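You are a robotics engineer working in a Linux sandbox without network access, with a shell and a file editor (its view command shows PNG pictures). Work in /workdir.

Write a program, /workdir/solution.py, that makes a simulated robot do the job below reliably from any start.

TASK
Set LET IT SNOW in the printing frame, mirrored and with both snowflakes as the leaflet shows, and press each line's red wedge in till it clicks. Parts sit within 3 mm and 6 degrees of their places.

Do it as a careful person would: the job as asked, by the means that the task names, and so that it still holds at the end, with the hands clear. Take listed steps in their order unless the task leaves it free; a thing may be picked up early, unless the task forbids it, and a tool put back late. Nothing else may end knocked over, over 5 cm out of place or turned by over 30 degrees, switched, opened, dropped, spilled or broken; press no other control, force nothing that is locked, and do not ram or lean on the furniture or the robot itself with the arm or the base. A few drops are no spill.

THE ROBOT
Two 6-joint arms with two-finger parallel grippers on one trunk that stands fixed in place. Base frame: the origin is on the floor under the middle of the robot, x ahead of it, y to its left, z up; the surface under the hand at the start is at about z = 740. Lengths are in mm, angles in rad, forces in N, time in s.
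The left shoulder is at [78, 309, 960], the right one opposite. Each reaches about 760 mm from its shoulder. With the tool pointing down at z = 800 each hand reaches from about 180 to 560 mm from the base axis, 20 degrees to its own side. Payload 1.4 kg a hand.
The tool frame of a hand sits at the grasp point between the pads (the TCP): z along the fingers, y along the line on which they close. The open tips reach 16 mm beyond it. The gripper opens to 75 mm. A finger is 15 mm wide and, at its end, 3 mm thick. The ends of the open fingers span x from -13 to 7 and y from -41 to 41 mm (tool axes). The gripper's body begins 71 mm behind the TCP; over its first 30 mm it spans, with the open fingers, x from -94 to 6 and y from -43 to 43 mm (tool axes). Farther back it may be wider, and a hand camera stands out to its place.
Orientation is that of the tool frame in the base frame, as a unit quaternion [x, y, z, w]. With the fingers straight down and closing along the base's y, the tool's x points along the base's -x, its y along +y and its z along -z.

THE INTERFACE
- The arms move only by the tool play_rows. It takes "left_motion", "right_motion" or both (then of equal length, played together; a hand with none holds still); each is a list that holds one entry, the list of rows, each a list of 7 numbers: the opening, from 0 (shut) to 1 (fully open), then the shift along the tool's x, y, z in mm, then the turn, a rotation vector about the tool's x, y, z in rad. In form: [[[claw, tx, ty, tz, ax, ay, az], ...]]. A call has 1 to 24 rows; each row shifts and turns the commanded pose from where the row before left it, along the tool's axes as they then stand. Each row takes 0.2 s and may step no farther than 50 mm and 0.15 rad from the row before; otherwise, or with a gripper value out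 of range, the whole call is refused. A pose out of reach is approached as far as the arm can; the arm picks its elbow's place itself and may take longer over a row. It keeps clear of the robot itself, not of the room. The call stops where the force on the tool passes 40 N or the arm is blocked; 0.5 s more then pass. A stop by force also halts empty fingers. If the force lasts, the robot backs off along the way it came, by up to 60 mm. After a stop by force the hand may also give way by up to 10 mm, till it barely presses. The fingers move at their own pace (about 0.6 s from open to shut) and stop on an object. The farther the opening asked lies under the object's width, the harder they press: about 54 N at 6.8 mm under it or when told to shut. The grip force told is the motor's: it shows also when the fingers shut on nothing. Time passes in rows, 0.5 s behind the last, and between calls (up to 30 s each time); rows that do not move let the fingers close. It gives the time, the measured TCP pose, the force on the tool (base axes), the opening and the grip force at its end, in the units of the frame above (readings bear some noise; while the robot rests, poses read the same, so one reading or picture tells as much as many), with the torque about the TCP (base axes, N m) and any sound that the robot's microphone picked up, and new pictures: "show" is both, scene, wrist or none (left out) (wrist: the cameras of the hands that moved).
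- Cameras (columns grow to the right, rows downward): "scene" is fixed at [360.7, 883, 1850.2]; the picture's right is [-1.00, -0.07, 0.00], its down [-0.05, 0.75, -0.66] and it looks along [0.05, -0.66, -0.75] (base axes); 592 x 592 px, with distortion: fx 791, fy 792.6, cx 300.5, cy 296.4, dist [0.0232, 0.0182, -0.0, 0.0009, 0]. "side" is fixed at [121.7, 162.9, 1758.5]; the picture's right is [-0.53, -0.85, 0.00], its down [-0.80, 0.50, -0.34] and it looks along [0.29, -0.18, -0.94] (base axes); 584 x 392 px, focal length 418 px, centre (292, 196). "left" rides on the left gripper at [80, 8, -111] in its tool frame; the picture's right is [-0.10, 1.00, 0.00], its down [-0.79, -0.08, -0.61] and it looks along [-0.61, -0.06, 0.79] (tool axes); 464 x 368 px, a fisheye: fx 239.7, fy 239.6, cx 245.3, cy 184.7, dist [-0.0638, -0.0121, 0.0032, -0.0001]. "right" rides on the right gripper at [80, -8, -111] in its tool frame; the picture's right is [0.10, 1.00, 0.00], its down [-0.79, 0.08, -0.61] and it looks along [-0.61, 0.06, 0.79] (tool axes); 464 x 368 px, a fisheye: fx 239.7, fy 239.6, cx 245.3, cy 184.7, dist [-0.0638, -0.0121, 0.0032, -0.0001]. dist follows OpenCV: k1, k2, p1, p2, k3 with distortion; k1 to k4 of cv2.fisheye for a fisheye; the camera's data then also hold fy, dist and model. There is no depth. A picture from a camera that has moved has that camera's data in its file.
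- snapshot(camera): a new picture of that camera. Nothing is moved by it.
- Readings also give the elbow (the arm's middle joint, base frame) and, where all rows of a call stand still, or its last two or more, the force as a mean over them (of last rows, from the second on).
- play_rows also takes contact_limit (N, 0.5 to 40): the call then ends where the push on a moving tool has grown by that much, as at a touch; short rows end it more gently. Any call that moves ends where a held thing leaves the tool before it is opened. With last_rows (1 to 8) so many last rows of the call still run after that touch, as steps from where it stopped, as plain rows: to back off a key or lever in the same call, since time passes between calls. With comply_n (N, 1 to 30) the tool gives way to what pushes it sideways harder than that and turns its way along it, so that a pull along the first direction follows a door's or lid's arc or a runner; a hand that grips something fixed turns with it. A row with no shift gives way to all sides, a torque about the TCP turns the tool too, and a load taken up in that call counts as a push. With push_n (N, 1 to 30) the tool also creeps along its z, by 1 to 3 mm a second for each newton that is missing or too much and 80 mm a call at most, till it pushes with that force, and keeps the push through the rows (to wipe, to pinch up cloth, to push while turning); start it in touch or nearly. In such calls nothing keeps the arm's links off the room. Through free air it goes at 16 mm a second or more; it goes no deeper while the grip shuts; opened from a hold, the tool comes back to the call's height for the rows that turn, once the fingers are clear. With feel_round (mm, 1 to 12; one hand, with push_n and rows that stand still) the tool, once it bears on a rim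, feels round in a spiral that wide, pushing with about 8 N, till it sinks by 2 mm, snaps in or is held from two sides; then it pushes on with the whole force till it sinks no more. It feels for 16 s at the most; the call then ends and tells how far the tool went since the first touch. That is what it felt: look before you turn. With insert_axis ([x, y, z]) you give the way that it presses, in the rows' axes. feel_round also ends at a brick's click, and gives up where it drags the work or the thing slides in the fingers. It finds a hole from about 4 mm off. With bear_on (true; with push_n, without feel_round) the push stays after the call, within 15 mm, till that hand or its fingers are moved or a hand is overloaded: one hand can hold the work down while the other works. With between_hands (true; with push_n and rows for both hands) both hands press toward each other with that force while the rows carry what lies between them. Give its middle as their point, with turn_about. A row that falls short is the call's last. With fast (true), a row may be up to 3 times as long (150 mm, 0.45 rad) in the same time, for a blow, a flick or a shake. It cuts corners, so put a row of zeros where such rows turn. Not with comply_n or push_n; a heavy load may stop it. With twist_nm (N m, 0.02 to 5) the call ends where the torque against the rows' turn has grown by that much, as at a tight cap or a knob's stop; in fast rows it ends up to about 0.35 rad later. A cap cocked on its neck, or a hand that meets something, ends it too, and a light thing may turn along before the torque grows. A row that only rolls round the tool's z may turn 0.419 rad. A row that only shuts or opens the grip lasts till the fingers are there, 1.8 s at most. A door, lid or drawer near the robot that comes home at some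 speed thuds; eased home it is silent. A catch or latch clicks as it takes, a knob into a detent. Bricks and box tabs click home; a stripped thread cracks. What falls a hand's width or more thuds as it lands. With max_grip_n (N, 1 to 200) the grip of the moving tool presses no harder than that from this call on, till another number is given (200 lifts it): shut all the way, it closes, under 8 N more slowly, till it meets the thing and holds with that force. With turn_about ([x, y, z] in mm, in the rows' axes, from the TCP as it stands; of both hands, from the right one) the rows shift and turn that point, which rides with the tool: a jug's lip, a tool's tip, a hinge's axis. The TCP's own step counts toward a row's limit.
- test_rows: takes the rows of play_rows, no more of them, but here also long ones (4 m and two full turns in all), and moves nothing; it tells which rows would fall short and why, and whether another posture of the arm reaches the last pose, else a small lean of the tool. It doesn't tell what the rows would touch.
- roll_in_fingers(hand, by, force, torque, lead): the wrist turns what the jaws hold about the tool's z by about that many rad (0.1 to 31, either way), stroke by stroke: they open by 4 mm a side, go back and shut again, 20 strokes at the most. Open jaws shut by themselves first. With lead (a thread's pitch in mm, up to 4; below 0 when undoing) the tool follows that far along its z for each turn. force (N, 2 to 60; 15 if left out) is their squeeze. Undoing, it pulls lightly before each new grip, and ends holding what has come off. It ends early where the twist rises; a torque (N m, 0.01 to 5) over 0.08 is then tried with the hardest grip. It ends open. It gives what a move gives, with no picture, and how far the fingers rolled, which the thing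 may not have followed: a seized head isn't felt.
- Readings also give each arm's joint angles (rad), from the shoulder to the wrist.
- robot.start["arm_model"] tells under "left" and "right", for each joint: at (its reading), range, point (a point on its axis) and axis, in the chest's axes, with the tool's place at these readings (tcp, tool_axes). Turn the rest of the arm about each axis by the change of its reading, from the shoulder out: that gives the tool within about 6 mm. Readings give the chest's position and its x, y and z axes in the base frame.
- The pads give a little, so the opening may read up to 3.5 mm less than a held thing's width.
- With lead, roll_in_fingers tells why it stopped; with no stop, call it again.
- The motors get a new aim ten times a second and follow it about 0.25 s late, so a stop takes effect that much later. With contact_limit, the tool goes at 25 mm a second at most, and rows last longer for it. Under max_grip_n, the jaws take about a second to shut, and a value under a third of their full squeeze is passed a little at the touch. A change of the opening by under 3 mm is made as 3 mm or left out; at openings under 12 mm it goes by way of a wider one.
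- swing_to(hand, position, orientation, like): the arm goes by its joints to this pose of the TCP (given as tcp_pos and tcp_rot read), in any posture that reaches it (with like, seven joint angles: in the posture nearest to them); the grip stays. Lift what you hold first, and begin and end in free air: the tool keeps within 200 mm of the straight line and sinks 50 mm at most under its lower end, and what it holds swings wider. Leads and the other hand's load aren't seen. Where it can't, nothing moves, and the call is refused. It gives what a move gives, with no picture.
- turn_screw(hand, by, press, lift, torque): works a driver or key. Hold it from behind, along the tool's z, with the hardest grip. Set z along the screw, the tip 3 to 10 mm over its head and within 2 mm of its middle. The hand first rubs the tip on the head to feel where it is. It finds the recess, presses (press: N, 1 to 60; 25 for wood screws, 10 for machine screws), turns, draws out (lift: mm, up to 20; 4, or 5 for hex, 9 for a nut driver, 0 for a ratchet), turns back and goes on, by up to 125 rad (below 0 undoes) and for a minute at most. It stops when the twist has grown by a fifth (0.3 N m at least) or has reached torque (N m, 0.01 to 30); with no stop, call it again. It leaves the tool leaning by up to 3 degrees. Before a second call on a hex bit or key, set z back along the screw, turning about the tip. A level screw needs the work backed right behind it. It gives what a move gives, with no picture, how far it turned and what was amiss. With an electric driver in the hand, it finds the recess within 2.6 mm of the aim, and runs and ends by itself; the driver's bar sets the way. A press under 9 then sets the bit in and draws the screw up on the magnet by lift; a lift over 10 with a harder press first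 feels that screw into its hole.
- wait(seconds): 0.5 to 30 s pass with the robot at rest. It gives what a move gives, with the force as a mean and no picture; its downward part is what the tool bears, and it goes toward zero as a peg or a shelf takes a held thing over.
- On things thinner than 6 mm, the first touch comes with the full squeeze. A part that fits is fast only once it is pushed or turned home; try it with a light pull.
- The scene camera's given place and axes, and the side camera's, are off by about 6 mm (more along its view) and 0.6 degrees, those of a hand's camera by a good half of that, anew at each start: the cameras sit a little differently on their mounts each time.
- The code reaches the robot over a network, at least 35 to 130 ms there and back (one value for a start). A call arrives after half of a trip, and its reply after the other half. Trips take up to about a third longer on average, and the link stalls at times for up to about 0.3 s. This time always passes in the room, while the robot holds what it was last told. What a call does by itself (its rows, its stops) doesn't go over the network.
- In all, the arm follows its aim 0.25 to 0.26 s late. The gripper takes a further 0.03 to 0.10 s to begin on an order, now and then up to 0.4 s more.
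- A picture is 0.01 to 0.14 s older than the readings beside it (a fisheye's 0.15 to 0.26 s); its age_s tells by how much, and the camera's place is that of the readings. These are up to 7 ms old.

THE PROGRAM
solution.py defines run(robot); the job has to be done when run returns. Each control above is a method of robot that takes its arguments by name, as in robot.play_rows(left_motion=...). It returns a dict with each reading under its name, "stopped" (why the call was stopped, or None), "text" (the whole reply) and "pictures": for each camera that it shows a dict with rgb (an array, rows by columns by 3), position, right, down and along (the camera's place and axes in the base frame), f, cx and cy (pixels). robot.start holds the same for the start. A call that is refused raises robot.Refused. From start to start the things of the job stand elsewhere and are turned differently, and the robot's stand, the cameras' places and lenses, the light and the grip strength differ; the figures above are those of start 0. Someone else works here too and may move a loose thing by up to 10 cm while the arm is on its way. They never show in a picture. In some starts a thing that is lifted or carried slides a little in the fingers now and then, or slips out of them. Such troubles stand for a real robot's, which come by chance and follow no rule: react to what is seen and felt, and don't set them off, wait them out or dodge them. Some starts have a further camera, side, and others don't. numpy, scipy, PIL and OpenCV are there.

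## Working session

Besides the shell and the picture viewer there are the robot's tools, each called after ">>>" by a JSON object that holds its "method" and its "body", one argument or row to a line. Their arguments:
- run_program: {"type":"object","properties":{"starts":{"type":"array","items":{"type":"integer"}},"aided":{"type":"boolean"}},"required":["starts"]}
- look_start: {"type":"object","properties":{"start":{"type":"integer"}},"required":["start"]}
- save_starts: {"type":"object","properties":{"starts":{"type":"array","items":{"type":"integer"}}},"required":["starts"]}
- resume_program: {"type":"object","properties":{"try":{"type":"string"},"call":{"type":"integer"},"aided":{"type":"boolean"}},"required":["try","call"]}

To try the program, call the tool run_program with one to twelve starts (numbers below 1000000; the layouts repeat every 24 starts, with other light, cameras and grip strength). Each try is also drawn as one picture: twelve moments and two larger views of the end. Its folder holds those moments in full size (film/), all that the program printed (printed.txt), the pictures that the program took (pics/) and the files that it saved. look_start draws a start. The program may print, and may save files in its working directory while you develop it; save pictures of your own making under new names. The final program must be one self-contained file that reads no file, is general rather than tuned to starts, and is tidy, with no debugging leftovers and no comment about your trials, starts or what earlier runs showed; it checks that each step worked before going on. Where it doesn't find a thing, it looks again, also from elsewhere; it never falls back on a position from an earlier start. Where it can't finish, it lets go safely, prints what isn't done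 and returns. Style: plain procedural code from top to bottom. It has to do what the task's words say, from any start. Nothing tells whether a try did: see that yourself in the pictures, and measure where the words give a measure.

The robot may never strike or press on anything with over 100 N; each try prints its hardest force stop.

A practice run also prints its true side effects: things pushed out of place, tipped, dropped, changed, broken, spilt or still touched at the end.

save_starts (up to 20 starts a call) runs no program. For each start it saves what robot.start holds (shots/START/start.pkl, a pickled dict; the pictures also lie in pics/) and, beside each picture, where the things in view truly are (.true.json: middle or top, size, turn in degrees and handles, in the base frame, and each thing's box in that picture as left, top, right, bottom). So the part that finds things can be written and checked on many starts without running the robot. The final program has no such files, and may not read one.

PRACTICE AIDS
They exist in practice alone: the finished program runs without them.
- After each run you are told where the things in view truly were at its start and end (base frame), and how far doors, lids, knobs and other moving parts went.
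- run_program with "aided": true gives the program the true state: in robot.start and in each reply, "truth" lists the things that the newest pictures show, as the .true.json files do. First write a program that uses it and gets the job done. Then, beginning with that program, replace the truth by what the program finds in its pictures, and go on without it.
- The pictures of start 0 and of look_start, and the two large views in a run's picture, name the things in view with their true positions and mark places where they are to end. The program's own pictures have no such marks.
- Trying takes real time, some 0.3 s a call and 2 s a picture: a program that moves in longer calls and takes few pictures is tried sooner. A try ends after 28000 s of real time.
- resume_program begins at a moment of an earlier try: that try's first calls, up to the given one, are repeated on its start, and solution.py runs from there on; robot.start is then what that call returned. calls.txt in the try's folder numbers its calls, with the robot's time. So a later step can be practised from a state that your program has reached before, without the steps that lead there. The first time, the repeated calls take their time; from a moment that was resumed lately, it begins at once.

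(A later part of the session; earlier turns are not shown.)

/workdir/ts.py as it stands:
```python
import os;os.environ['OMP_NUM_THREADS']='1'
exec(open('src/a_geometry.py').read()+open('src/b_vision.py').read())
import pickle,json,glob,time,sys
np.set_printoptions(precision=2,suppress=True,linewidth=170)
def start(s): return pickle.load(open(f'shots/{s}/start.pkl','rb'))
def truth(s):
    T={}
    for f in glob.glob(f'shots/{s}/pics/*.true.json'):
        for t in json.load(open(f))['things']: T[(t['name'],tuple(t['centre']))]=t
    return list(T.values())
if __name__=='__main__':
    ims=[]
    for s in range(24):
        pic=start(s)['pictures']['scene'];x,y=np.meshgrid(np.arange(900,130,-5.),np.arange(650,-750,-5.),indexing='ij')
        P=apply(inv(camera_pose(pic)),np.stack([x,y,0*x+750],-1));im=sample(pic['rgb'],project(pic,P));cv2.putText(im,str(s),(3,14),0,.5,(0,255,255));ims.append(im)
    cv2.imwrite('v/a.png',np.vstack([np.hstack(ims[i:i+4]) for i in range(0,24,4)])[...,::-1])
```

```bash
cd /workdir; cat src/d_find.py src/e_plan.py
```

```text
# ---------------------------------------------------------------- finding the things

def camera_of(hand):
    return tool(hand) @ ARMS[hand]['mount']


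def levelled(T, z):
    return pose(rz(heading(T)), (T[0, 3], T[1, 3], z))


def apart(A, B):
    return np.hypot(*(A[:2, 3] - B[:2, 3]))


def plates():
    return [name for name, thing in THINGS.items() if thing['kind'] in ('frame', 'tray') and thing['where'] == 'loose']


def loose_parts():
    return [name for name, thing in THINGS.items() if thing['kind'] in WIDTH and thing['where'] == 'loose']


def outside(name, points):
    """How far points are outside the outline of the frame, a tray or a part; below zero inside."""
    kind = THINGS[name]['kind']
    half = FRAME[:2] if kind == 'frame' else TRAY[:2] if kind == 'tray' else (WIDTH[kind] / 2, DEPTH / 2)
    return (abs(apply(inv(place_of(name)), points)[..., :2]) - half).max(-1)


def floor_at(point):
    """The height at which a part stands there."""
    for name in plates():
        if outside(name, point) < 0:
            return TABLE + (FRAME[2] if name == 'frame' else TRAY[2] - TRAY_DEPTH)
    return TABLE


def find_plate(hand, pic, name):
    """Searches a hand's picture for the frame or a tray, up to 160 mm from where it was thought to be."""
    thing, was, camera = THINGS[name], place_of(name), camera_of(hand)
    kind, clear = thing['kind'], unhidden(hand, pic, name)
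    doubt = expect(hand, name)[2].diagonal()
    spread = np.diag([64, 64, doubt[2] + 1, doubt[3], doubt[4], 0.005])
    fits = [fit_plate(pic, clear, kind, inv(camera) @ was, spread)] if thing['seen'] else []
    if not any(fit and fit[2] > 0.8 for fit in fits):
        for T in [T for _, T in find_plates(pic, camera, clear, kind) if apart(T, was) < 160][:2]:
            turn = wrap(2 * (heading(T) - heading(was))) / 2
            other = turn + np.pi if kind == 'frame' else turn - np.copysign(np.pi / 2, turn)
            for t in (turn,) if thing['seen'] and kind == 'frame' else (turn, other):
                fits.append(fit_plate(pic, clear, kind, inv(camera) @ pose(was[:3, :3] @ rz(t), T[:3, 3]), spread))
    fit = max(filter(None, fits), key=lambda fit: fit[2], default=None)
    expected, J, spread = expect(hand, name)
    trace('find', name, [f and round(f[2], 2) for f in fits], fit and (round(surprise(expected, spread, fit[0]), 1), between(expected, fit[0]) * UNITS))
    if fit is None or fit[2] < 0.65:
        return False
    if not thing['seen'] or surprise(expected, spread, fit[0]) > 50:
        note(name, kind, levelled(camera @ fit[0], thing['z']), (60, 0.5))
    thing['seen'].add(hand)
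    return see_plate(hand, pic, name, fit[0])


def name_part(hand, pic, spot):
    """Reads the part that stands at a spot, and enters it unless it is known so. Gives its name, or None."""
    near = [n for n in loose_parts() if np.hypot(*(place_of(n)[:2, 3] - spot[:2])) < 18]
    foot, camera = np.array([spot[0], spot[1], floor_at(spot)]), camera_of(hand)
    found = identify(pic, camera, unhidden(hand, pic, near[0] if near else None), foot, ARMS[hand]['blur'])
    if found is None:
        return None
    kind, T = found[0], camera @ found[1]
    for name in near:
        turn = (heading(T) - heading(place_of(name))) * (1 if kind in ONE_WAY_UP else 2)
        if THINGS[name]['kind'] == kind and abs(wrap(turn)) < 0.4 and see_part(hand, pic, name):
            return name
        THINGS[name]['where'] = 'gone'
    name = kind + str(len(THINGS))
    note(name, kind, levelled(T, foot[2] + height(kind)), (40, 0.4))
    if not see_part(hand, pic, name):
        THINGS[name]['where'] = 'gone'
        return None
    return name


def take_stock(hand, pic, middle, radius):
    """Checks the known parts that the picture shows within radius of middle, and reads those that are new."""
    camera = camera_of(hand)

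    def in_sight(point):
        return np.hypot(*(point - middle)[:2]) < radius and np.linalg.norm(point - camera[:3, 3]) < 350

    for name in loose_parts():
        shown = share_shown(pic, unhidden(hand, pic, name), THINGS[name]['kind'], part_view(hand, name))
        if in_sight(place_of(name)[:3, 3]) and shown > 0.8 and not see_part(hand, pic, name):
            THINGS[name]['where'] = 'gone'
    for spot in find_spots(pic, camera, unhidden(hand, pic, None), middle):
        known = [name for name, thing in THINGS.items() if thing['kind'] in WIDTH and thing['where'] in ('loose', 'set')]
        if in_sight(spot) and all(outside(name, spot) > 12 for name in known):
            name_part(hand, pic, spot)


def look_at(target, around, hands=SIDE):
    """Points a hand's camera at target, as steeply as it can, from that far around. Gives the hand and its picture."""
    options = []
    for hand in hands:
        way = target - shoulder(hand)
        for tilt in np.arange(-0.1, 0.8, 0.1):
            for distance in (235, 270, 310):
                R = rz(np.arctan2(way[1], way[0]) + around) @ ry(-tilt) @ DOWN
                T = pose(R, target - R @ (CAMERA + distance * np.array([-0.33, 0, 0.944])))
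                cost = strain(hand, T) + 3 * abs(tilt) + distance / 50 + 0.5 * (hand != STATE['working'])
                if cost < 20 and T[2, 3] > 835:
                    options.append((cost, hand, T))
    for _, hand, T in sorted(options, key=lambda option: option[0])[:8]:
        take_turn(hand)
        if can_go(hand, T):
            ARMS[hand]['claw'] = 0.0 if ARMS[hand]['held'] else 1.0
            swing(hand, T)
            return hand, snap(hand)
    return None, None


def look_over(name, hands=SIDE):
    """Looks at the frame or a tray from three sides, and at the parts in a tray. Tells whether it was found."""
    found = False
    for around in (0, 0.7, -0.7):
        hand, pic = look_at(place_of(name)[:3, 3], around, hands)
        if hand and find_plate(hand, pic, name):
            found = True
            if name != 'frame':
                take_stock(hand, pic, place_of(name)[:3, 3], 130)
    return found


def look_out():
    """Takes pictures of the whole table from all cameras. Gives each with its camera's pose and its clear pixels."""
    robot, views = STATE['robot'], []
    for hand, arm in ARMS.items():
        take_turn(hand)
        shots, tools = [], []
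        for turn in (0.8, 0.4, -0.1):
            R = rz(-SIDE[hand] * turn)
            swing(hand, pose(R @ ry(-0.3) @ DOWN, shoulder(hand) + R @ [310, 0, -30]))
            shots.append((snap(hand), arm['opening']))
            tools.append(tool(hand))
        if 'shots' not in arm:
            arm['shots'] = shots + [(robot.start['pictures'][hand], robot.start[hand + '_width'])]
            arm['mount'], arm['blur'] = fit_mount(arm['shots'], arm['mount'])
        for (pic, opening), T in zip(shots, tools):
            views.append((pic, T @ arm['mount'], clear_view(pic, inv(arm['mount']), opening)))
        for name in sorted(set(robot.start['pictures']) - set(SIDE)):
            pic = snap(name)
            views.append((pic, camera_pose(pic), np.ones(pic['rgb'].shape[:2], np.uint8)))
    return views


def likely_plates(views, kind):
    """The places at which most pictures show the frame or a tray, best first."""
    sightings = [(i, score - 0.4, T) for i, view in enumerate(views) for score, T in find_plates(*view, kind)
                 if score > 0.4]
    places = []
    while sightings and len(places) < 4:
        groups = [[s for s in sightings if apart(s[2], T) < 60] for _, _, T in sightings]
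        group = max(groups, key=lambda group: sum(s[1] for s in group))
        middle = np.average([s[2][:3, 3] for s in group], 0, [s[1] ** 2 for s in group])
        trace('likely', kind, middle, round(sum(s[1] for s in group), 2), len(group))
        if sum(s[1] for s in group) < 0.5:
            break
        places.append(pose(max(group, key=lambda s: s[1])[2][:3, :3], middle))
        sightings = [s for s in sightings if apart(s[2], places[-1]) > 130]
    return places


def survey():
    """Finds the frame and both trays with their parts. Tells whether the frame was found."""
    views = look_out()
    for name in plates() + loose_parts():
        THINGS[name]['where'] = 'gone'
    for kind, names in (('frame', ['frame']), ('tray', ['tray 1', 'tray 2'])):
        for T in likely_plates(views, kind):
            if names and all(apart(T, place_of(name)) > 140 for name in plates()):
                note(names[0], kind, T, (30, 0.3))
                THINGS[names[0]]['seen'] = set()
                if look_over(names[0]):
                    names.pop(0)
                else:
                    THINGS[names[0]]['where'] = 'gone'
        if 'frame' not in plates():
            return False
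    for hand in sorted(SIDE, key=lambda hand: hand != STATE['working']):
        if np.linalg.norm(place_of('frame')[:3, 3] - shoulder(hand)) < 690 and hand not in THINGS['frame']['seen']:
            look_over('frame', [hand])
    return True


# ---------------------------------------------------------------- planning

# A part enters its slot leaning by LEAN, so that one lower edge dips in first and can be swept to the slot's wall.
LEAN = 8 * DEG
HOVER = 45
REGRASP = 3
FINGER = along_lines([[(7, 0, -30), (7, 0, 16), (-6, 0, 16), (-13, 0, 6), (-43, 0, -30)]], 1)[0]


def grasp(quarters, tilt):
    """The tool's pose in a part's axes, with the fingertips 8.5 mm under its top face."""
    R = rz(quarters * np.pi / 2) @ ry(-tilt) @ DOWN
    return pose(R, (*-(R @ [0, 0, 11])[:2], -8.5 - (FINGER @ R[2]).min()))


GRASPS = np.array([grasp(quarters, tilt * DEG) for quarters in range(4) for tilt in (-12, 0, 10, 19, 27, 34, 40)])


def tilt_cost(grasps):
    return (grasps[:, 2, 0] / 0.42) ** 2


def opening_for(kind, G):
    return (DEPTH if abs(G[1, 1]) > 0.7 else WIDTH[kind]) + 19


def seat_of(line, place):
    """A part's pose in the frame's axes when its line is packed."""
    signs = LINES[line]
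    x = SLOT_END[line] - sum(WIDTH[kind] for kind in signs[:place]) - WIDTH[signs[place]] / 2
    return shift(x, SLOT_Y[line], height(signs[place]) - SLOT_DEPTH)


def low_edge(seat, side):
    return shift(seat[0, 3], seat[1, 3] + side * DEPTH / 2, -SLOT_DEPTH)


def slot_pose(seat, side, along, gap, rise, lean):
    """A part's pose with its low edge that far along from its seat, off the wall on that side and over the floor."""
    edge = low_edge(seat, side)
    return shift(along, side * (SLOT_SIDE - DEPTH / 2 - gap), rise) @ edge @ pose(rx(-side * lean)) @ inv(edge) @ seat


def overhang(kind, seat, G):
    """How far the fingers stand out from a part toward the part that is set before it."""
    outline = apply(pose(seat[:3, :3]) @ G, FINGER)
    return outline[outline[:, 2] < 1.5, 0].max(initial=-99) - WIDTH[kind] / 2


def reach_costs(hand, places, grasps):
    T = places[:, None] @ grasps
    return np.maximum(strain(hand, T), strain(hand, raised(T, HOVER)))


def seat_costs(hand, kind, seat, grasps):
    """The ways into a seat, as (pose, side to lean to), and the cost of each with each grasp."""
    frame = place_of('frame')
    seats = [seat] if kind in ONE_WAY_UP else [seat, seat @ pose(rz(np.pi))]
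    ways, costs = [(S, side) for S in seats for side in (1, -1)], []
    for S, side in ways:
        places = frame @ np.array([S, slot_pose(S, side, 0, 4.5, 10, LEAN)])
        over = np.array([max(overhang(kind, S, G), 0) for G in grasps])
        away = side * (apply(inv(frame), shoulder(hand))[1] - S[1, 3]) < 0
        cost = reach_costs(hand, places, grasps).max(0) + tilt_cost(grasps) + 0.15 * over + 0.1 * away
        costs.append(np.where(abs(grasps[:, 1, 1]) > 0.9, cost, np.inf))
    return ways, np.array(costs)


def resting_places(name):
    """Poses on free, flat spots in and between the trays at which a part can be put down, and how tight each is."""
    corners = np.vstack([apply(place_of(n), rectangle(0, *(FRAME if n == 'frame' else TRAY)[:2], 0)) for n in plates()])
    hull = cv2.convexHull(np.float32(corners[:, :2]))
    spots = np.array([(x, y, TABLE) for x in np.arange(*np.sort(corners[:, 0])[[0, -1]], 22)
                      for y in np.arange(*np.sort(corners[:, 1])[[0, -1]], 22)
                      if cv2.pointPolygonTest(hull, (x, y), True) > 24] + [(*place_of(name)[:2, 3], TABLE)])
    room = outside('frame', spots) - 45
    for other in plates() + loose_parts():
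        if THINGS[other]['kind'] == 'tray':
            room = np.minimum(room, 2 * (abs(outside(other, spots)) - 24))
        elif other not in (name, 'frame'):
            room = np.minimum(room, outside(other, spots) - 38)
    top = height(THINGS[name]['kind'])
    places = [(pose(rz(turn), (*spot[:2], floor_at(spot) + top)), 0.05 * max(15 - free, 0))
              for spot, free in zip(spots[room > 0], room[room > 0]) for turn in np.arange(24) * 15 * DEG]
    return np.reshape([T for T, _ in places], (-1, 4, 4)), np.array([cost for _, cost in places])


def detours(name, seat):
    """The resting places of a part, and what it costs to take it from each to its seat."""
    places, tight = resting_places(name)
    costs = [reach_costs(hand, places, GRASPS) + tilt_cost(GRASPS)
             + seat_costs(hand, THINGS[name]['kind'], seat, GRASPS)[1].min(0) for hand in SIDE]
    return places, np.min(costs, (0, 2)) + tight + REGRASP


def crowding(name, G):
    """The cost of what stands near the open fingers at this grasp."""
    half = opening_for(THINGS[name]['kind'], G) / 2
    points = np.vstack([FINGER + np.outer(half + thick, [0, side, 0])
                        for side in (-1, 1) for thick in (0 * FINGER[:, 2], 6 - FINGER[:, 2] / 5.5)])
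    points = apply(place_of(name) @ G, points)
    room = min(outside(other, points[points[:, 2] < THINGS[other]['z'] + 4]).min(initial=99)
               for other in loose_parts() + ['frame'] if other != name)
    return (max(7 - room, 0) / 2) ** 2 if room > 1 else np.inf


def best_pick(name, seat):
    """The cheapest way to start a loose part toward its seat: (cost, hand, grasp)."""
    kind, options = THINGS[name]['kind'], []
    places, onward = detours(name, seat)
    crowded = np.array([crowding(name, G) for G in GRASPS])
    for hand in SIDE:
        ways, direct = seat_costs(hand, kind, seat, GRASPS)
        detour = (reach_costs(hand, places, GRASPS) + onward[:, None]).min(0, initial=np.inf)
        costs = reach_costs(hand, place_of(name)[None], GRASPS)[0] + tilt_cost(GRASPS) + crowded
        costs += np.minimum(direct.min(0), detour) + 0.3 * (hand != STATE['working'])
        i = costs.argmin()
        G, S = GRASPS[i], ways[direct[:, i].argmin()][0]
        if direct[:, i].min() <= detour[i] and seat[0, 3] + WIDTH[kind] / 2 < SLOT_END[int(seat[1, 3] < 0)] - 1:
            G = shift(-S[0, 0] * np.clip(overhang(kind, S, G) + 2, 0, 3.5), 0, 0) @ G
        options.append((costs[i], hand, G))
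    return min(options, key=lambda option: option[0])


def best_delivery(hand, seat):
    """Where the held part goes next: (cost, pose in the frame, side to lean to) or (cost, resting place, 0)."""
    name, G = ARMS[hand]['held'], inv(ARMS[hand]['grip'])[None]
    ways, direct = seat_costs(hand, THINGS[name]['kind'], seat, G)
    places, onward = detours(name, seat)
    costs = reach_costs(hand, places, G)[:, 0] + np.minimum(onward, 99)
    costs += np.linalg.norm(places[:, :3, 3] - tool(hand)[:3, 3], axis=1) / 2000
    options = [(cost, *way) for cost, way in zip(direct[:, 0], ways)] + [(*rest, 0) for rest in zip(costs, places)]
    return min(options, key=lambda option: option[0])
```

```bash
cd /workdir; cat src/b_vision.py | head -c 29000
```

```text
# ---------------------------------------------------------------- cameras

def camera_pose(pic):
    return pose(np.array([pic['right'], pic['down'], pic['along']]).T, pic['position'])


def project(pic, points):
    x, y, z = points[..., 0], points[..., 1], points[..., 2]
    k = pic.get('dist', (0, 0, 0, 0, 0))
    if pic.get('model') == 'fisheye':
        r = np.hypot(x, y) + 1e-9
        t = np.minimum(np.arctan2(r, z), 1.6)
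        scale = t * np.polyval([k[3], k[2], k[1], k[0], 1], t * t) / r
        a, b = x * scale, y * scale
    else:
        a, b = x / z, y / z
        r2 = a * a + b * b
        scale = np.polyval([k[4], k[1], k[0], 1], r2)
        a, b = (a * scale + 2 * k[2] * a * b + k[3] * (r2 + 2 * a * a),
                b * scale + 2 * k[3] * a * b + k[2] * (r2 + 2 * b * b))
    return np.stack([pic['cx'] + pic['f'] * a, pic['cy'] + pic.get('fy', pic['f']) * b], -1)


def rays(pic, pixels):
    """The directions in which pixels of a hand's camera look."""
    a, b = (pixels[..., 0] - pic['cx']) / pic['f'], (pixels[..., 1] - pic['cy']) / pic['fy']
    r = np.hypot(a, b) + 1e-9
    k, t = pic['dist'], np.linspace(0, 1.6, 400)
    t = np.interp(r, t * np.polyval([k[3], k[2], k[1], k[0], 1], t * t), t)
    return np.stack([a / r * np.sin(t), b / r * np.sin(t), np.cos(t)], -1)


def sample(image, pixels, how=cv2.INTER_CUBIC):
    return cv2.remap(image, pixels[..., 0].astype(np.float32), pixels[..., 1].astype(np.float32), how)


def flow(pic, T, points):
    """How the points' pixels move as their owner, at T in the camera's axes, shifts and turns."""
    now = project(pic, apply(T, points))
    return np.stack([(project(pic, apply(T @ twist(s), points)) - now) / 1e-4 for s in np.eye(6) * 1e-4], -1)


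def along_lines(lines, spacing):
    """Points along polylines, and the lines' directions there."""
    points, directions = [], []
    for line in lines:
        line = np.array(line, float)
        for a, b in zip(line[:-1], line[1:]):
            length = np.linalg.norm(b - a)
            n = max(2, int(length / spacing))
            points.append(a + np.outer((np.arange(n) + 0.5) / n, b - a))
            directions.append(np.tile((b - a) / length, (n, 1)))
    return np.vstack(points), np.vstack(directions)


def edge_axes(pic, T, points, directions):
    """Pixels of edge points, with unit vectors along and across the edge."""
    pixels = project(pic, apply(T, points))
    along = project(pic, apply(T, points + 0.1 * directions)) - pixels
    along /= np.linalg.norm(along, axis=1, keepdims=True) + 1e-9
    return pixels, along, along[:, ::-1] * [-1, 1]


def profiles(image, pixels, along, across, offsets):
    line = pixels[:, None] + offsets[:, None] * across[:, None]
    return sum(sample(image, line + k * along[:, None]) for k in (-1.5, -0.5, 0.5, 1.5)) / 4


# ---------------------------------------------------------------- the fingers in a hand's picture

def finger_outline(opening, side):
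    y = opening / 2
    return np.array([(6, y + 20.5, -44), (6, y + 7.5, -12.85), (6, y + 2.7, 13.8), (6, y, 13.8), (-7.4, y, 13.8),
                     (-49.2, y + 1.9, -36)]) * [1, side, 1]


def fit_mount(shots, mount):
    """Where the camera truly sits on the tool, and its blur, from (picture, opening) pairs that show the fingers."""
    prior = 1 / np.array([2.5, 2.5, 4.5, 0.005, 0.005, 0.005]) ** 2
    error = np.zeros(6)
    for reach in (12, 8, 4, 3, 2, 2):
        offsets = np.arange(-4 * reach - 20, 4 * reach + 21) / 4
        slopes, misses, weights, widths = [], [], [], []
        for pic, opening in shots:
            points, directions = along_lines([finger_outline(opening, -1)[::-1], finger_outline(opening, 1)], 3)
            view = inv(mount @ twist(error))
            pixels, along, across = edge_axes(pic, view, points, directions)
            grey = profiles(pic['rgb'].astype(np.float32).mean(2), pixels, along / 2, across, offsets)
            rise = gaussian_filter1d(grey, 3, axis=1, order=1)
            rough = (rise / (grey + 20))[:, 20:-20].argmax(1) + 20
            k = np.clip((rise * (abs(offsets - offsets[rough, None]) < 1.3)).argmax(1), 16, len(offsets) - 17)
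            row = np.arange(len(k))
            a, b, c = rise[row, k - 1], rise[row, k], rise[row, k + 1]
            misses.append(offsets[k] + np.clip((a - c) / (8 * (a - 2 * b + c) - 1e-9), -0.2, 0.2))
            weights.append(np.clip(b / 4, 0, 1) ** 2)
            widths.append(((grey[row, k + 16] - grey[row, k - 16]) / (4 * np.sqrt(2 * np.pi) * b + 1e-9))[b > 2])
            moved = [project(pic, apply(twist(-s) @ view, points)) - pixels for s in np.eye(6) * 1e-4]
            slopes.append(np.stack([(m * across).sum(1) / 1e-4 for m in moved], 1))
        J, miss, weight = np.vstack(slopes), np.concatenate(misses), np.concatenate(weights)
        step = np.zeros(6)
        for scale in np.geomspace(reach / 2, reach / 7, 6):
            w = weight / (1 + ((miss - J @ step) / scale) ** 2) * 3 / np.sqrt(len(shots))
            step = np.linalg.solve(J.T @ (J * w[:, None]) + np.diag(prior), J.T @ (w * miss) - prior * error)
        error += step
    return mount @ twist(error), float(np.clip(1.25 * np.median(np.concatenate(widths)) - 0.35, 0.55, 1.4))


def clear_view(pic, tool, opening):
    """The pixels that show the room: inside the lens's circle, and not the fingers of the tool at that pose."""
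    v, u = np.indices(pic['rgb'].shape[:2])
    hidden = np.zeros(v.shape, np.uint8)
    for side in (-1, 1):
        line = finger_outline(opening, side)
        root = [(6, side * opening / 2, -62), (6, side * (opening / 2 + 24), -62), line[0]]
        for corners in (np.vstack([line, (-49, line[-1, 1], -62), root]), np.vstack([line[:4], root])):
            outline = project(pic, apply(tool, along_lines([corners], 1.5)[0]))
            cv2.fillPoly(hidden, [np.int32(outline * 8)], 1, shift=3)
    hidden = cv2.dilate(hidden, cv2.getStructuringElement(cv2.MORPH_ELLIPSE, (5, 5)))
    clear = (hidden == 0) & (np.hypot(u - pic['cx'], v - pic['cy']) < 0.95 * pic['f']) & (v < pic['cy'] + 62)
    clear[:2] = clear[:, :2] = clear[:, -2:] = False
    return clear.astype(np.uint8)


# ---------------------------------------------------------------- the frame and the trays, by their edges

def rectangle(y, half_x, half_y, z):
    return [(sx * half_x, y + sy * half_y, z) for sx, sy in ((-1, -1), (1, -1), (1, 1), (-1, 1), (-1, -1))]


def hollows(kind):
    """The recesses of the frame or a tray: middle y, half length, half width and depth."""
    if kind == 'frame':
        return [(y, end, SLOT_SIDE, SLOT_DEPTH) for y, end in zip(SLOT_Y, SLOT_END)]
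    return [(0, TRAY[0] - TRAY_RIM, TRAY[1] - TRAY_RIM, TRAY_DEPTH)]


def plate_edges(kind):
    x, y, z = FRAME if kind == 'frame' else TRAY
    lines = [rectangle(0, x, y, 0), rectangle(0, x, y, -z)]
    for middle, a, b, depth in hollows(kind):
        lines += [rectangle(middle, a, b, 0), rectangle(middle, a, b, -depth)]
    if kind == 'frame':
        lines += [rectangle(-47.3, 87.7, 1.8, 0), [(-8, 42.4, 0), (8, 42.4, 0), (0, 55.1, 0), (-8, 42.4, 0)]]
    return along_lines(lines, 3.5)


def cast_plate(kind, eye, ways):
    """How far rays from the eye go till they meet the frame or tray, and a number for the face that they meet."""
    x, y, z = FRAME if kind == 'frame' else TRAY
    a, b = ([-x, -y, -z] - eye) / ways, ([x, y, 0] - eye) / ways
    near = np.minimum(a, b)
    reach = near.max(-1)
    hit = (reach <= np.maximum(a, b).min(-1)) & (reach > 0)
    face = np.where(hit, 1 + near.argmax(-1), 0)
    px, py = eye[0] + ways[..., 0] * reach, eye[1] + ways[..., 1] * reach
    top = face == 3
    if kind == 'frame':
        face[top & (abs(py + 47.3) < 1.8) & (abs(px) < 87.7)] = 4
        face[top & (py > 42.4) & (abs(px) < 0.63 * (55.1 - py))] = 5
    for middle, a, b, depth in hollows(kind):
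        inside = top & (abs(px) < a) & (abs(py - middle) < b)
        far = np.maximum(([-a, middle - b, -depth] - eye) / ways[inside], ([a, middle + b, 1] - eye) / ways[inside])
        reach[inside] = far.min(-1)
        face[inside] = np.where(far.argmin(-1) == 2, 7, 6)
    return np.where(hit, reach, np.inf), face


def match_edges(pic, clear, kind, T, reach):
    """For each edge point in view, how well the faces around it explain the picture at each offset across it."""
    points, directions = plate_edges(kind)
    back = inv(T)
    eye = back[:3, 3]
    pixels, along, across = edge_axes(pic, T, points, directions)
    distance = np.linalg.norm(points - eye, axis=1)
    shown = cast_plate(kind, eye, (points - eye) / distance[:, None])[0] > distance - 1
    shown &= sample(clear, pixels[:, None] + np.array([-4, 0, 4])[:, None] * across[:, None], cv2.INTER_NEAREST).all(1)
    if shown.sum() < 30:
        return None
    points, pixels, along, across = points[shown], pixels[shown], along[shown], across[shown]
    fine = np.arange(-36, 37) / 6
    face = cast_plate(kind, eye, rays(pic, pixels[:, None] + fine[:, None] * across[:, None]) @ back[:3, :3].T)[1]
    band = np.c_[np.zeros(len(face), int), np.cumsum(face[:, 1:] != face[:, :-1], 1)]
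    band = np.clip(band - band[:, 36:37] + 2, 0, 4)
    basis = gaussian_filter1d((band[..., None] == np.arange(5)).astype(float), 5.4, axis=1, mode='nearest')[:, 9:-9:3]
    window = np.cos(fine[9:-9:3] / 5.5 * np.pi / 2) ** 2
    window /= window.sum()
    basis = (basis - (basis * window[:, None]).sum(1, keepdims=True)) * np.sqrt(window)[:, None]
    offsets = np.arange(-2 * reach - 9, 2 * reach + 10) / 2
    seen = profiles(pic['rgb'].astype(np.float32), pixels, along, across, offsets)
    seen = np.lib.stride_tricks.sliding_window_view(seen, len(window), axis=1)
    seen = (seen - (seen * window).sum(-1, keepdims=True)) * np.sqrt(window)
    share = seen @ basis[:, None]
    gram = np.linalg.inv(basis.transpose(0, 2, 1) @ basis + 0.002 * np.eye(5))
    score = ((share @ gram[:, None]) * share).sum((2, 3)) / ((seen * seen).sum((2, 3)) + 30)
    offsets = offsets[9:-9]
    score *= sample(clear, pixels[:, None] + offsets[:, None] * across[:, None], cv2.INTER_NEAREST)
    return np.einsum('nkj,nk->nj', flow(pic, T, points), across), offsets, np.exp(12 * (score - 1))


def pull_edges(J, offsets, likely, step, home, prior, scales):
    """Moves a pose step onto the best offsets near it. Gives the step, its information and the share that fits."""
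    for scale in scales:
        now = J @ step
        near = likely * np.exp(-0.5 * ((offsets - now[:, None]) / scale) ** 2)
        total = near.sum(1) + 1e-12
        weight = total / (total + 0.05)
        w = weight / max(scale, 0.8) ** 2
        info = J.T @ (J * w[:, None])
        step = step + np.linalg.solve(info + prior, J.T @ (w * (near @ offsets / total - now)) - prior @ (step - home))
    return step, info, weight.mean()


def fit_plate(pic, clear, kind, guess, spread, start=None):
    """The frame's or a tray's pose in the camera's axes, its information and the share of edges that fit."""
    prior, T = np.linalg.inv(spread), start
    if start is None:
        table = match_edges(pic, clear, kind, guess, 20)
        if table is None:
            return None
        J, offsets, likely = table
        tries = np.random.default_rng(0).standard_normal((3000, 6)) @ np.linalg.cholesky(spread).T
        tries *= np.linspace(0.3, 2, len(tries))[:, None]
        broad = np.log(0.02 + gaussian_filter1d(likely, 3, axis=1))
        column = np.clip(np.rint((tries @ J.T - offsets[0]) * 2).astype(int), 0, len(offsets) - 1)
        best = np.argsort(-broad[np.arange(len(J)), column].sum(1))[:12]
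        steps = [pull_edges(*table, s, 0, prior, (2.5, 2, 1.5, 1.2, 1, 0.8, 0.6)) for s in tries[best]]
        T = guess @ twist(max(steps, key=lambda s: s[2] - 0.001 * s[0] @ prior @ s[0])[0])
    for reach, scales in ((5, (2, 1.5, 1.2, 1, 0.8, 0.8)), (2, (1, 0.8, 0.7, 0.6, 0.6, 0.6))):
        table = match_edges(pic, clear, kind, T, reach)
        if table is None:
            return None
        step, info, share = pull_edges(*table, np.zeros(6), between(T, guess), prior, scales)
        T = T @ twist(step)
    return T, info, share


# ---------------------------------------------------------------- the parts, by drawing them

def strokes(kind):
    """The middle lines of a block's mirrored sign, seen from above."""
    a, b = WIDTH[kind] / 2 - 3.1, 8.05
    twig = [[(0, 0), (0, 9.25)], [(-2.3, 7.25), (0, 4.8), (2.3, 7.25)]]
    hook = [(5.2 * np.cos(t), 4.5 + 3.5 * np.sin(t)) for t in np.linspace(2.9, -0.55, 12)]
    return {'L': [[(a, b), (a, -b), (-a, -b)]],
            'E': [[(-a, b), (a, b), (a, -b), (-a, -b)], [(a, 0), (-3.1, 0)]],
            'T': [[(-a, b), (a, b)], [(0, b), (0, -b)]],
            'I': [[(-a, b), (a, b)], [(0, b), (0, -b)], [(-a, -b), (a, -b)]],
            'S': [hook + [(-x, -y) for x, y in hook[::-1]]],
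            'N': [[(-a, b), (-a, -b), (a, b), (a, -b)]],
            'O': [[(a * np.cos(t), b * np.sin(t)) for t in np.linspace(0, 2 * np.pi, 25)]],
            'W': [[(-a, b), (-a / 2, -b), (0, 4.4), (a / 2, -b), (a, b)]],
            'H': [[(-a, b), (-a, -b)], [(a, b), (a, -b)], [(-a, 0), (a, 0)]],
            'A': [[(-a, -b), (0, b), (a, -b)], [(-4.5, -2.85), (4.5, -2.85)]],
            '*': [np.array(line) @ rz(i * np.pi / 3)[:2, :2] for i in range(6) for line in twig]}.get(kind, [])


def draw_sign(kind):
    sign = np.zeros((641, 641), np.uint8)
    for line in strokes(kind):
        cv2.polylines(sign, [np.int32((np.array(line) + 16) * 320)], False, 1, 34 if kind == '*' else 59, shift=4)
    return sign


SIGNS = {kind: draw_sign(kind) for kind in WIDTH}
# How yellow and how red a part's faces are, in light or shade: its sides across x and y, its top, and its sign.
WOOD = np.float32([(0.26, 0.1), (0.26, 0.1), (0.19, 0.07), (-0.12, 0), (-0.15, -0.02)])
RED = np.float32([(0, 0.55), (0, 0.55), (0, 0.5), (0, 0.55), (0, 0)])


def tints(rgb):
    """How yellow, how red and how bright pixels are."""
    r, g, b = np.moveaxis(rgb, -1, 0)
    return np.stack([(g - b) / (g + b + 12), (r - g) / (r + g + 12), np.log(r + g + b + 30)], -1)


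def part_corners(kind, tall=None):
    levels = (-(tall or height(kind)), 0 if kind in '_#' else RELIEF / 2)
    return np.array([(x * WIDTH[kind] / 2, y * DEPTH / 2, z) for x in (-1, 1) for y in (-1, 1) for z in levels])


def cut_patch(pic, clear, pixels, margin, fine):
    """The part of a picture around some pixels, with fine x fine rays for each pixel of it."""
    size = clear.shape[::-1]
    u0, v0 = np.clip(np.int32(pixels.min(0) - margin), 0, size)
    u1, v1 = np.clip(np.int32(pixels.max(0) + margin + 1), 0, size)
    if min(u1 - u0, v1 - v0) < 12:
        return None
    v, u = np.mgrid[fine * v0:fine * v1, fine * u0:fine * u1]
    ways = rays(pic, (np.stack([u, v], -1) - (fine - 1) / 2) / fine).astype(np.float32)
    return {'rays': np.ascontiguousarray(ways.transpose(2, 0, 1)), 'corner': (u0, v0), 'fine': fine,
            'rgb': pic['rgb'][v0:v1, u0:u1].astype(np.float32), 'clear': clear[v0:v1, u0:u1] > 0}


def draw_part(patch, kind, T, tall, blur):
    """For each pixel, the shares of background and of the part's five faces, and the point of the part it shows."""
    back = inv(T).astype(np.float32)
    eye, ways = back[:3, 3], np.tensordot(back[:3, :3], patch['rays'], 1) + np.float32(1e-9)
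    low, high = np.float32([-WIDTH[kind] / 2, -DEPTH / 2, -tall]), np.float32([WIDTH[kind] / 2, DEPTH / 2, 0])
    a, b = (low - eye)[:, None, None] / ways, (high - eye)[:, None, None] / ways
    near, far = np.minimum(a, b), np.maximum(a, b).min(0)
    reach = near.max(0)
    face = np.where(reach == near[2], 3, np.where(reach == near[1], 2, 1))
    for side in (-1, 1) * (kind == '#'):
        normal = np.float32([side * TAPER[1], 0, -TAPER[0]])
        toward = np.tensordot(normal, ways, 1) + np.float32(1e-9)
        cut = (normal @ np.float32([side * high[0], 0, TAPER[1] - height(kind)] - eye)) / toward
        face[(toward < 0) & (cut > reach)] = 4
        reach, far = np.where(toward < 0, np.maximum(reach, cut), reach), np.where(toward > 0, np.minimum(far, cut), far)
    face *= reach < far
    if kind not in '_#':
        for level in range(4):
            x, y = ways[:2] / ways[2] * np.float32(20 * (RELIEF * level / 3 - eye[2])) + (20 * eye[:2, None, None] + 320)
            face[cv2.remap(SIGNS[kind], x, y, cv2.INTER_NEAREST) > 0] = 4 + level // 3
    size, fine = patch['clear'].shape[::-1], patch['fine']
    cover = np.dstack([cv2.resize(np.float32(face == i), size, interpolation=cv2.INTER_AREA) for i in range(6)])
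    cover = cv2.GaussianBlur(cover, (0, 0), blur)
    cover = 1.75 * cover - 0.75 * cv2.GaussianBlur(cover, (0, 0), 1.1)
    points = eye + (ways * reach)[:, fine // 2::fine, fine // 2::fine].transpose(1, 2, 0)
    return cover, np.clip(points, low, high)


def likeness_map(small, large, kind, T, tall):
    """How like the large patch is a drawing of the part on the small one, for each place that this can slide to."""
    cover = np.maximum(draw_part(small, kind, T, tall, 1.1)[0], 0)
    cover[..., 0] *= cv2.dilate(np.uint8(cover[..., 0] < 0.5), np.ones((5, 5), np.uint8))
    seen = np.float32(large['clear'])
    tint = tints(cv2.GaussianBlur(large['rgb'], (0, 0), 0.7))
    around = np.median(tint[large['clear']], 0) if seen.any() else np.zeros(3, np.float32)
    tint = (tint - around) * seen[..., None]
    expected = np.vstack([(0, 0), (RED if kind == '#' else WOOD) - around[:2]]).astype(np.float32)
    drawing, use = cover @ expected, cover.sum(2)

    def total(image, kernel):
        return cv2.matchTemplate(np.ascontiguousarray(image), np.ascontiguousarray(kernel), cv2.TM_CCORR)

    count = total(seen, use) + 1e-3
    both, theirs = total(tint[..., :2], drawing), total((tint[..., :2] ** 2).sum(2), use)
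    ours = total(seen, (drawing ** 2).sum(2) / (use + 1e-6))
    for c in range(2):
        a, b = total(tint[..., c], use), total(seen, drawing[..., c])
        both, theirs, ours = both - a * b / count, theirs - a * a / count, ours - b * b / count
    by_tint = both / np.sqrt((np.maximum(theirs, 0) + 2e-4 * count) * (np.maximum(ours, 0) + 1e-4 * count))
    mean = total(tint[..., 2], use) ** 2 / count
    faces = [cover[..., i] for i in range(4)] + [cover[..., 4] + cover[..., 5]]
    by_faces = sum(total(tint[..., 2], face) ** 2 / (total(seen, face) + 1) for face in faces)
    by_light = np.clip((by_faces - mean) / (total(tint[..., 2] ** 2, use) - mean + 0.01 * count), 0, 1)
    return (0.6 * by_tint + 0.4 * np.sqrt(by_light)) * np.minimum(2.5 * count / (use.sum() + 1), 1)


def slide_part(pic, clear, kind, T, tall, reach):
    """Slides a drawing of the part over the picture by up to reach pixels. Gives the best pose and its likeness."""
    corners = project(pic, apply(T, part_corners(kind, tall)))
    small, large = cut_patch(pic, clear, corners, 3, 1), cut_patch(pic, clear, corners, 3 + reach, 1)
    if small is None:
        return T, 0
    likeness = likeness_map(small, large, kind, T, tall)
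    v, u = np.unravel_index(likeness.argmax(), likeness.shape)
    way = rays(pic, project(pic, T[:3, 3]) + np.array([u, v]) + large['corner'] - small['corner'])
    return pose(T[:3, :3], way * np.linalg.norm(T[:3, 3])), float(likeness[v, u])


def tents(shape, count):
    """Overlapping bumps on a count x count grid over an image."""
    v, u = (np.maximum(0, 1 - abs(np.linspace(0, count - 1, n)[:, None] - np.arange(count))) for n in shape)
    return (v[:, None, :, None] * u[None, :, None, :]).reshape(*shape, -1)


def fit_part(pic, clear, kind, guess, spread, blur, start=None, tall=None):
    """A part's pose in the camera's axes, its information and the share of the contrast that it leaves unexplained."""
    T, tall, prior = guess if start is None else start, tall or height(kind), np.linalg.inv(spread)
    patch = cut_patch(pic, clear, project(pic, apply(T, part_corners(kind, tall))), 7, 3)
    if patch is None:
        return None
    shape = patch['clear'].shape
    shading = [np.dstack([np.ones(shape), tents(shape, n)]) for n in (7, 3, 3, 4, 2, 3)]
    owner = np.repeat(np.arange(6), [s.shape[2] for s in shading])
    ridge = np.diag(np.concatenate([np.r_[0.01, np.full(s.shape[2] - 1, 0.7)] for s in shading]))
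    shading = np.dstack(shading)
    noise = 9 + (0.04 * cv2.GaussianBlur(patch['rgb'].max(2), (0, 0), 1.5)) ** 2
    for turn in range(12):
        cover, points = draw_part(patch, kind, T, tall, blur)
        use = (cv2.dilate(np.uint8(cover[..., 0] < 0.5), np.ones((7, 7), np.uint8)) > 0) & patch['clear']
        if use.sum() < 100:
            return None
        ramps, seen = shading[use], patch['rgb'][use]
        basis = cover[use][:, owner] * ramps
        weight = trust = noise[use].mean() / noise[use]
        for _ in range(2):
            weighted = basis.T * weight
            blend = np.linalg.solve(weighted @ basis + ridge, weighted)
            colours = blend @ seen
            miss = seen - basis @ colours
            error = (miss * miss).sum(1) * trust
            weight = trust / (1 + error / (8 * np.median(error) + 1))
        F = flow(pic, T, points[use])
        down, right = ((slope[use][:, owner] * ramps) @ colours for slope in np.gradient(cover, axis=(0, 1)))
        J = -(right[:, :, None] * F[:, None, 0] + down[:, :, None] * F[:, None, 1]).reshape(len(seen), -1)
        J = (J - basis @ (blend @ J)).reshape(-1, 6)
        w = np.repeat(weight, 3) / (4 * np.mean(error * weight / trust))
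        info = J.T @ (J * w[:, None])
        step = np.linalg.solve(info + prior, J.T @ (w * miss.ravel()) - prior @ between(guess, T))
        T = T @ twist(step)
        if turn > 0 and abs(step * [1, 1, 1, 15, 15, 15]).max() < 0.04:
            break
    contrast = (((seen - np.average(seen, 0, trust)) ** 2).sum(1) * trust).mean()
    return T, info, float(error.mean() / contrast)
```

```bash
cd /workdir; cat src/b2_search.py; cat ti2.py; ls; ls v
```

```text
# ---------------------------------------------------------------- searching pictures, seen from above

def from_above(pic, camera, clear, middle, size, pitch):
    """The level square of size x size cells around middle as the camera sees it, and the cells that it shows."""
    cells = (np.indices((size, size))[::-1].transpose(1, 2, 0) - size // 2) * pitch
    points = apply(inv(camera), np.dstack([cells, np.zeros((size, size))]) + middle)
    ahead = points[..., 2] > 0.4 * np.linalg.norm(points, axis=2)
    pixels = np.where(ahead[..., None], project(pic, points), -9)
    shown = sample(clear, pixels, cv2.INTER_NEAREST) > 0
    return sample(pic['rgb'].astype(np.float32), pixels, cv2.INTER_LINEAR), shown


def turned(image, turn):
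    middle = (len(image) - 1) / 2
    return cv2.warpAffine(image, cv2.getRotationMatrix2D((middle, middle), -turn / DEG, 1), image.shape[:2])


def peaks(scores, middle, pitch, apart, least):
    """The best places in a stack of score maps, at least apart mm from each other: (score, layer, position)."""
    best, found = scores.max(0), []
    while best.max() > least and len(found) < 14:
        v, u = np.unravel_index(best.argmax(), best.shape)
        found.append((float(best[v, u]), int(scores[:, v, u].argmax()),
                      middle + np.array([u - len(best) // 2, v - len(best) // 2, 0]) * pitch))
        cv2.circle(best, (int(u), int(v)), int(apart / pitch), -1, -1)
    return found


def find_plates(pic, camera, clear, kind):
    """Where the grey frame or brown trays seem to lie on the yellow table: (score, pose), best first."""
    half_x, half_y, tall = FRAME if kind == 'frame' else TRAY
    middle, pitch = np.array([450.0, -50, TABLE + tall]), 4
    rgb, shown = from_above(pic, camera, clear, middle, 351, pitch)
    tint = tints(cv2.GaussianBlur(rgb, (0, 0), 0.8))
    wood = shown & (tint[..., 0] > np.percentile(tint[shown, 0], 75)) if shown.any() else shown
    if not wood.any():
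        return []
    yellow, red, _ = np.moveaxis(tint - np.median(tint[wood], 0), -1, 0)
    if kind == 'frame':
        like = np.minimum(-yellow / 0.06 - 1, -red / 0.03 - 0.6)
    else:
        like = (red - 0.6 * yellow) / 0.025 - 0.6
    like = np.float32(np.where(shown, np.clip(like, 0, 1), 0.3))
    y, x = abs(np.mgrid[-42:43, -42:43]) * pitch
    outside = np.maximum(x - half_x, y - half_y)
    inner, ring = np.float32(outside < 0), np.float32((outside > 2) & (outside < 22))
    shape = inner / inner.sum() - ring / ring.sum()
    turns = np.arange(45) * 4 * DEG
    scores = np.array([cv2.filter2D(like, -1, turned(shape, turn)) for turn in turns])
    return [(score, pose(rz(turns[i]), place)) for score, i, place in peaks(scores, middle, pitch, 120, 0.3)]



def find_spots(pic, camera, clear, middle):
    """The places within 200 mm of middle at which something of a part's size stands out from what it rests on."""
    middle, pitch = np.array([middle[0], middle[1], TABLE + 16]), 2
    rgb, shown = from_above(pic, camera, clear, middle, 201, pitch)
    tint, seen = tints(cv2.GaussianBlur(rgb, (0, 0), 0.6)) * np.float32([7, 9, 2.5]), np.float32(shown)[..., None]
    filling = cv2.GaussianBlur(tint * seen, (0, 0), 10) / (cv2.GaussianBlur(seen, (0, 0), 10)[..., None] + 1e-6)
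    tint = np.where(shown[..., None], tint, filling) - np.median(tint[shown], 0) if shown.any() else 0 * tint
    usual = (np.float32(cv2.medianBlur(np.uint8(np.clip(128 + 40 * tint, 0, 255)), 27)) - 128) / 40
    odd = np.clip(2 * np.linalg.norm(tint - usual, axis=2) - 0.4, 0, 1) * shown
    radius = np.hypot(*np.mgrid[-16:17, -16:17]) * pitch
    inner, ring = np.float32(radius < 11), np.float32((radius > 25) & (radius < 32))
    scores = cv2.filter2D(odd, -1, inner / inner.sum() - ring / ring.sum())
    return [place for _, _, place in peaks(scores[None], middle, pitch, 30, 0.3)]


def share_shown(pic, clear, kind, T):
    """How much of a part, at T in the camera's axes, lies in the clear pixels."""
    grid = np.random.default_rng(0).uniform([-0.5, -0.5, -1], [0.5, 0.5, 0], (1, 150, 3))
    points = apply(T, grid * [WIDTH[kind], DEPTH, height(kind)])
    return sample(clear, project(pic, points), cv2.INTER_NEAREST).mean()


def identify(pic, camera, clear, foot, blur):
    """The kind of part that stands near the point foot and its pose in the camera's axes, or None."""
    def slide(kind, turn, foot, reach):
        guess = inv(camera) @ pose(rz(turn), foot + [0, 0, height(kind)])
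        T, likeness = slide_part(pic, clear, kind, guess, height(kind), reach)
        return likeness, kind, turn, T

    def best_first(tries):
        return sorted(tries, key=lambda one: -one[0])

    likeness, kind, _, T = best_first(slide(kind, turn, foot, 13) for kind in '#_*' for turn in np.arange(4) * 45 * DEG)[0]
    if likeness < 0.47:
        return None
    foot = apply(camera @ T, (0, 0, -height(kind)))
    turns = [one[2] for one in best_first(slide(kind, turn, foot, 4) for kind in '#_*H' for turn in np.arange(15) * 12 * DEG)]
    turns = turns[0], next(turn for turn in turns if abs(wrap(4 * (turn - turns[0]))) > 0.7)
    tries = best_first(slide(kind, turn + quarter * np.pi / 2, foot, 5) for turn in turns for kind in WIDTH
                       for quarter in range(4 if kind in ONE_WAY_UP else 2))
    spread, found = np.diag(np.array([4, 4, 1.5, 2 * DEG, 2 * DEG, 8 * DEG]) ** 2), []
    for likeness, kind, _, T in tries[:5]:
        fit = likeness > max(0.52, tries[0][0] - 0.1) and fit_part(pic, clear, kind, T, spread, blur)
        if fit:
            found.append((fit[2], slide_part(pic, clear, kind, fit[0], height(kind), 1)[1], kind, fit[0]))
    found.sort(key=lambda one: one[0] - 0.3 * one[1])
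    trace('ident', foot, [(f[2], round(f[0], 2), round(f[1], 2), int(heading(camera @ f[3]) / DEG), round(share_shown(pic, clear, *f[2:]), 2)) for f in found[:3]])
    if found and found[0][0] < 0.15 and found[0][1] > 0.64 and share_shown(pic, clear, *found[0][2:]) > 0.8:
        return found[0][2:]
    return None
from ts import *
exec(open('src/b2_search.py').read())
def trace(*a): TR.append(a)
for n,a,r in pickle.load(open(f'v/ids_{sys.argv[1]}.pkl','rb')):
    TR=[];t0=time.time();f=identify(*a);dt=time.time()-t0
    old=r and (r[0][1],round(r[0][0],2),round(r[0][3],2),int(heading(a[1]@r[0][2])/DEG))
    print(f'{old or "-"}>{[(x[0],x[1],x[2],x[3]) for x in TR[0][2][:1]] if TR else "-"}{"" if f else "x"} {dt:.1f}'.replace(' ',''),end='  ')
body.py
build.sh
far.py
fitj.py
held.py
jl.py
kin.py
lay.py
lib0.py
mont.py
ov.py
pics
plot.py
prof.py
replay.py
rp.py
runs
shots
solution.py
src
src_old1
start0
summ.py
t1.py
t10.py
t11.py
t12.py
t13.py
t14.py
t15.py
t16.py
t17.py
t18.py
t2.py
t3.py
t4.py
t5.py
t6.py
t7.py
t8.py
t9.py
ti.py
ti2.py
tp.py
ts.py
ts2.py
ts3.py
tv.py
tw.py
v
view.py
vis0.py
vis1.py
vis2.py
012_start12.txt
012_start4.txt
a.png
all0.png
all1.png
b.png
blockfits.pkl
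c.png
cal19.pkl
cal6.pkl
ids_012_start12.pkl
ids_012_start4.pkl
mounts.pkl
p1.txt
p2.txt
s0_left.png
s0_right.png
s0_scene.png
s0_side.png
trayviews.pkl
```

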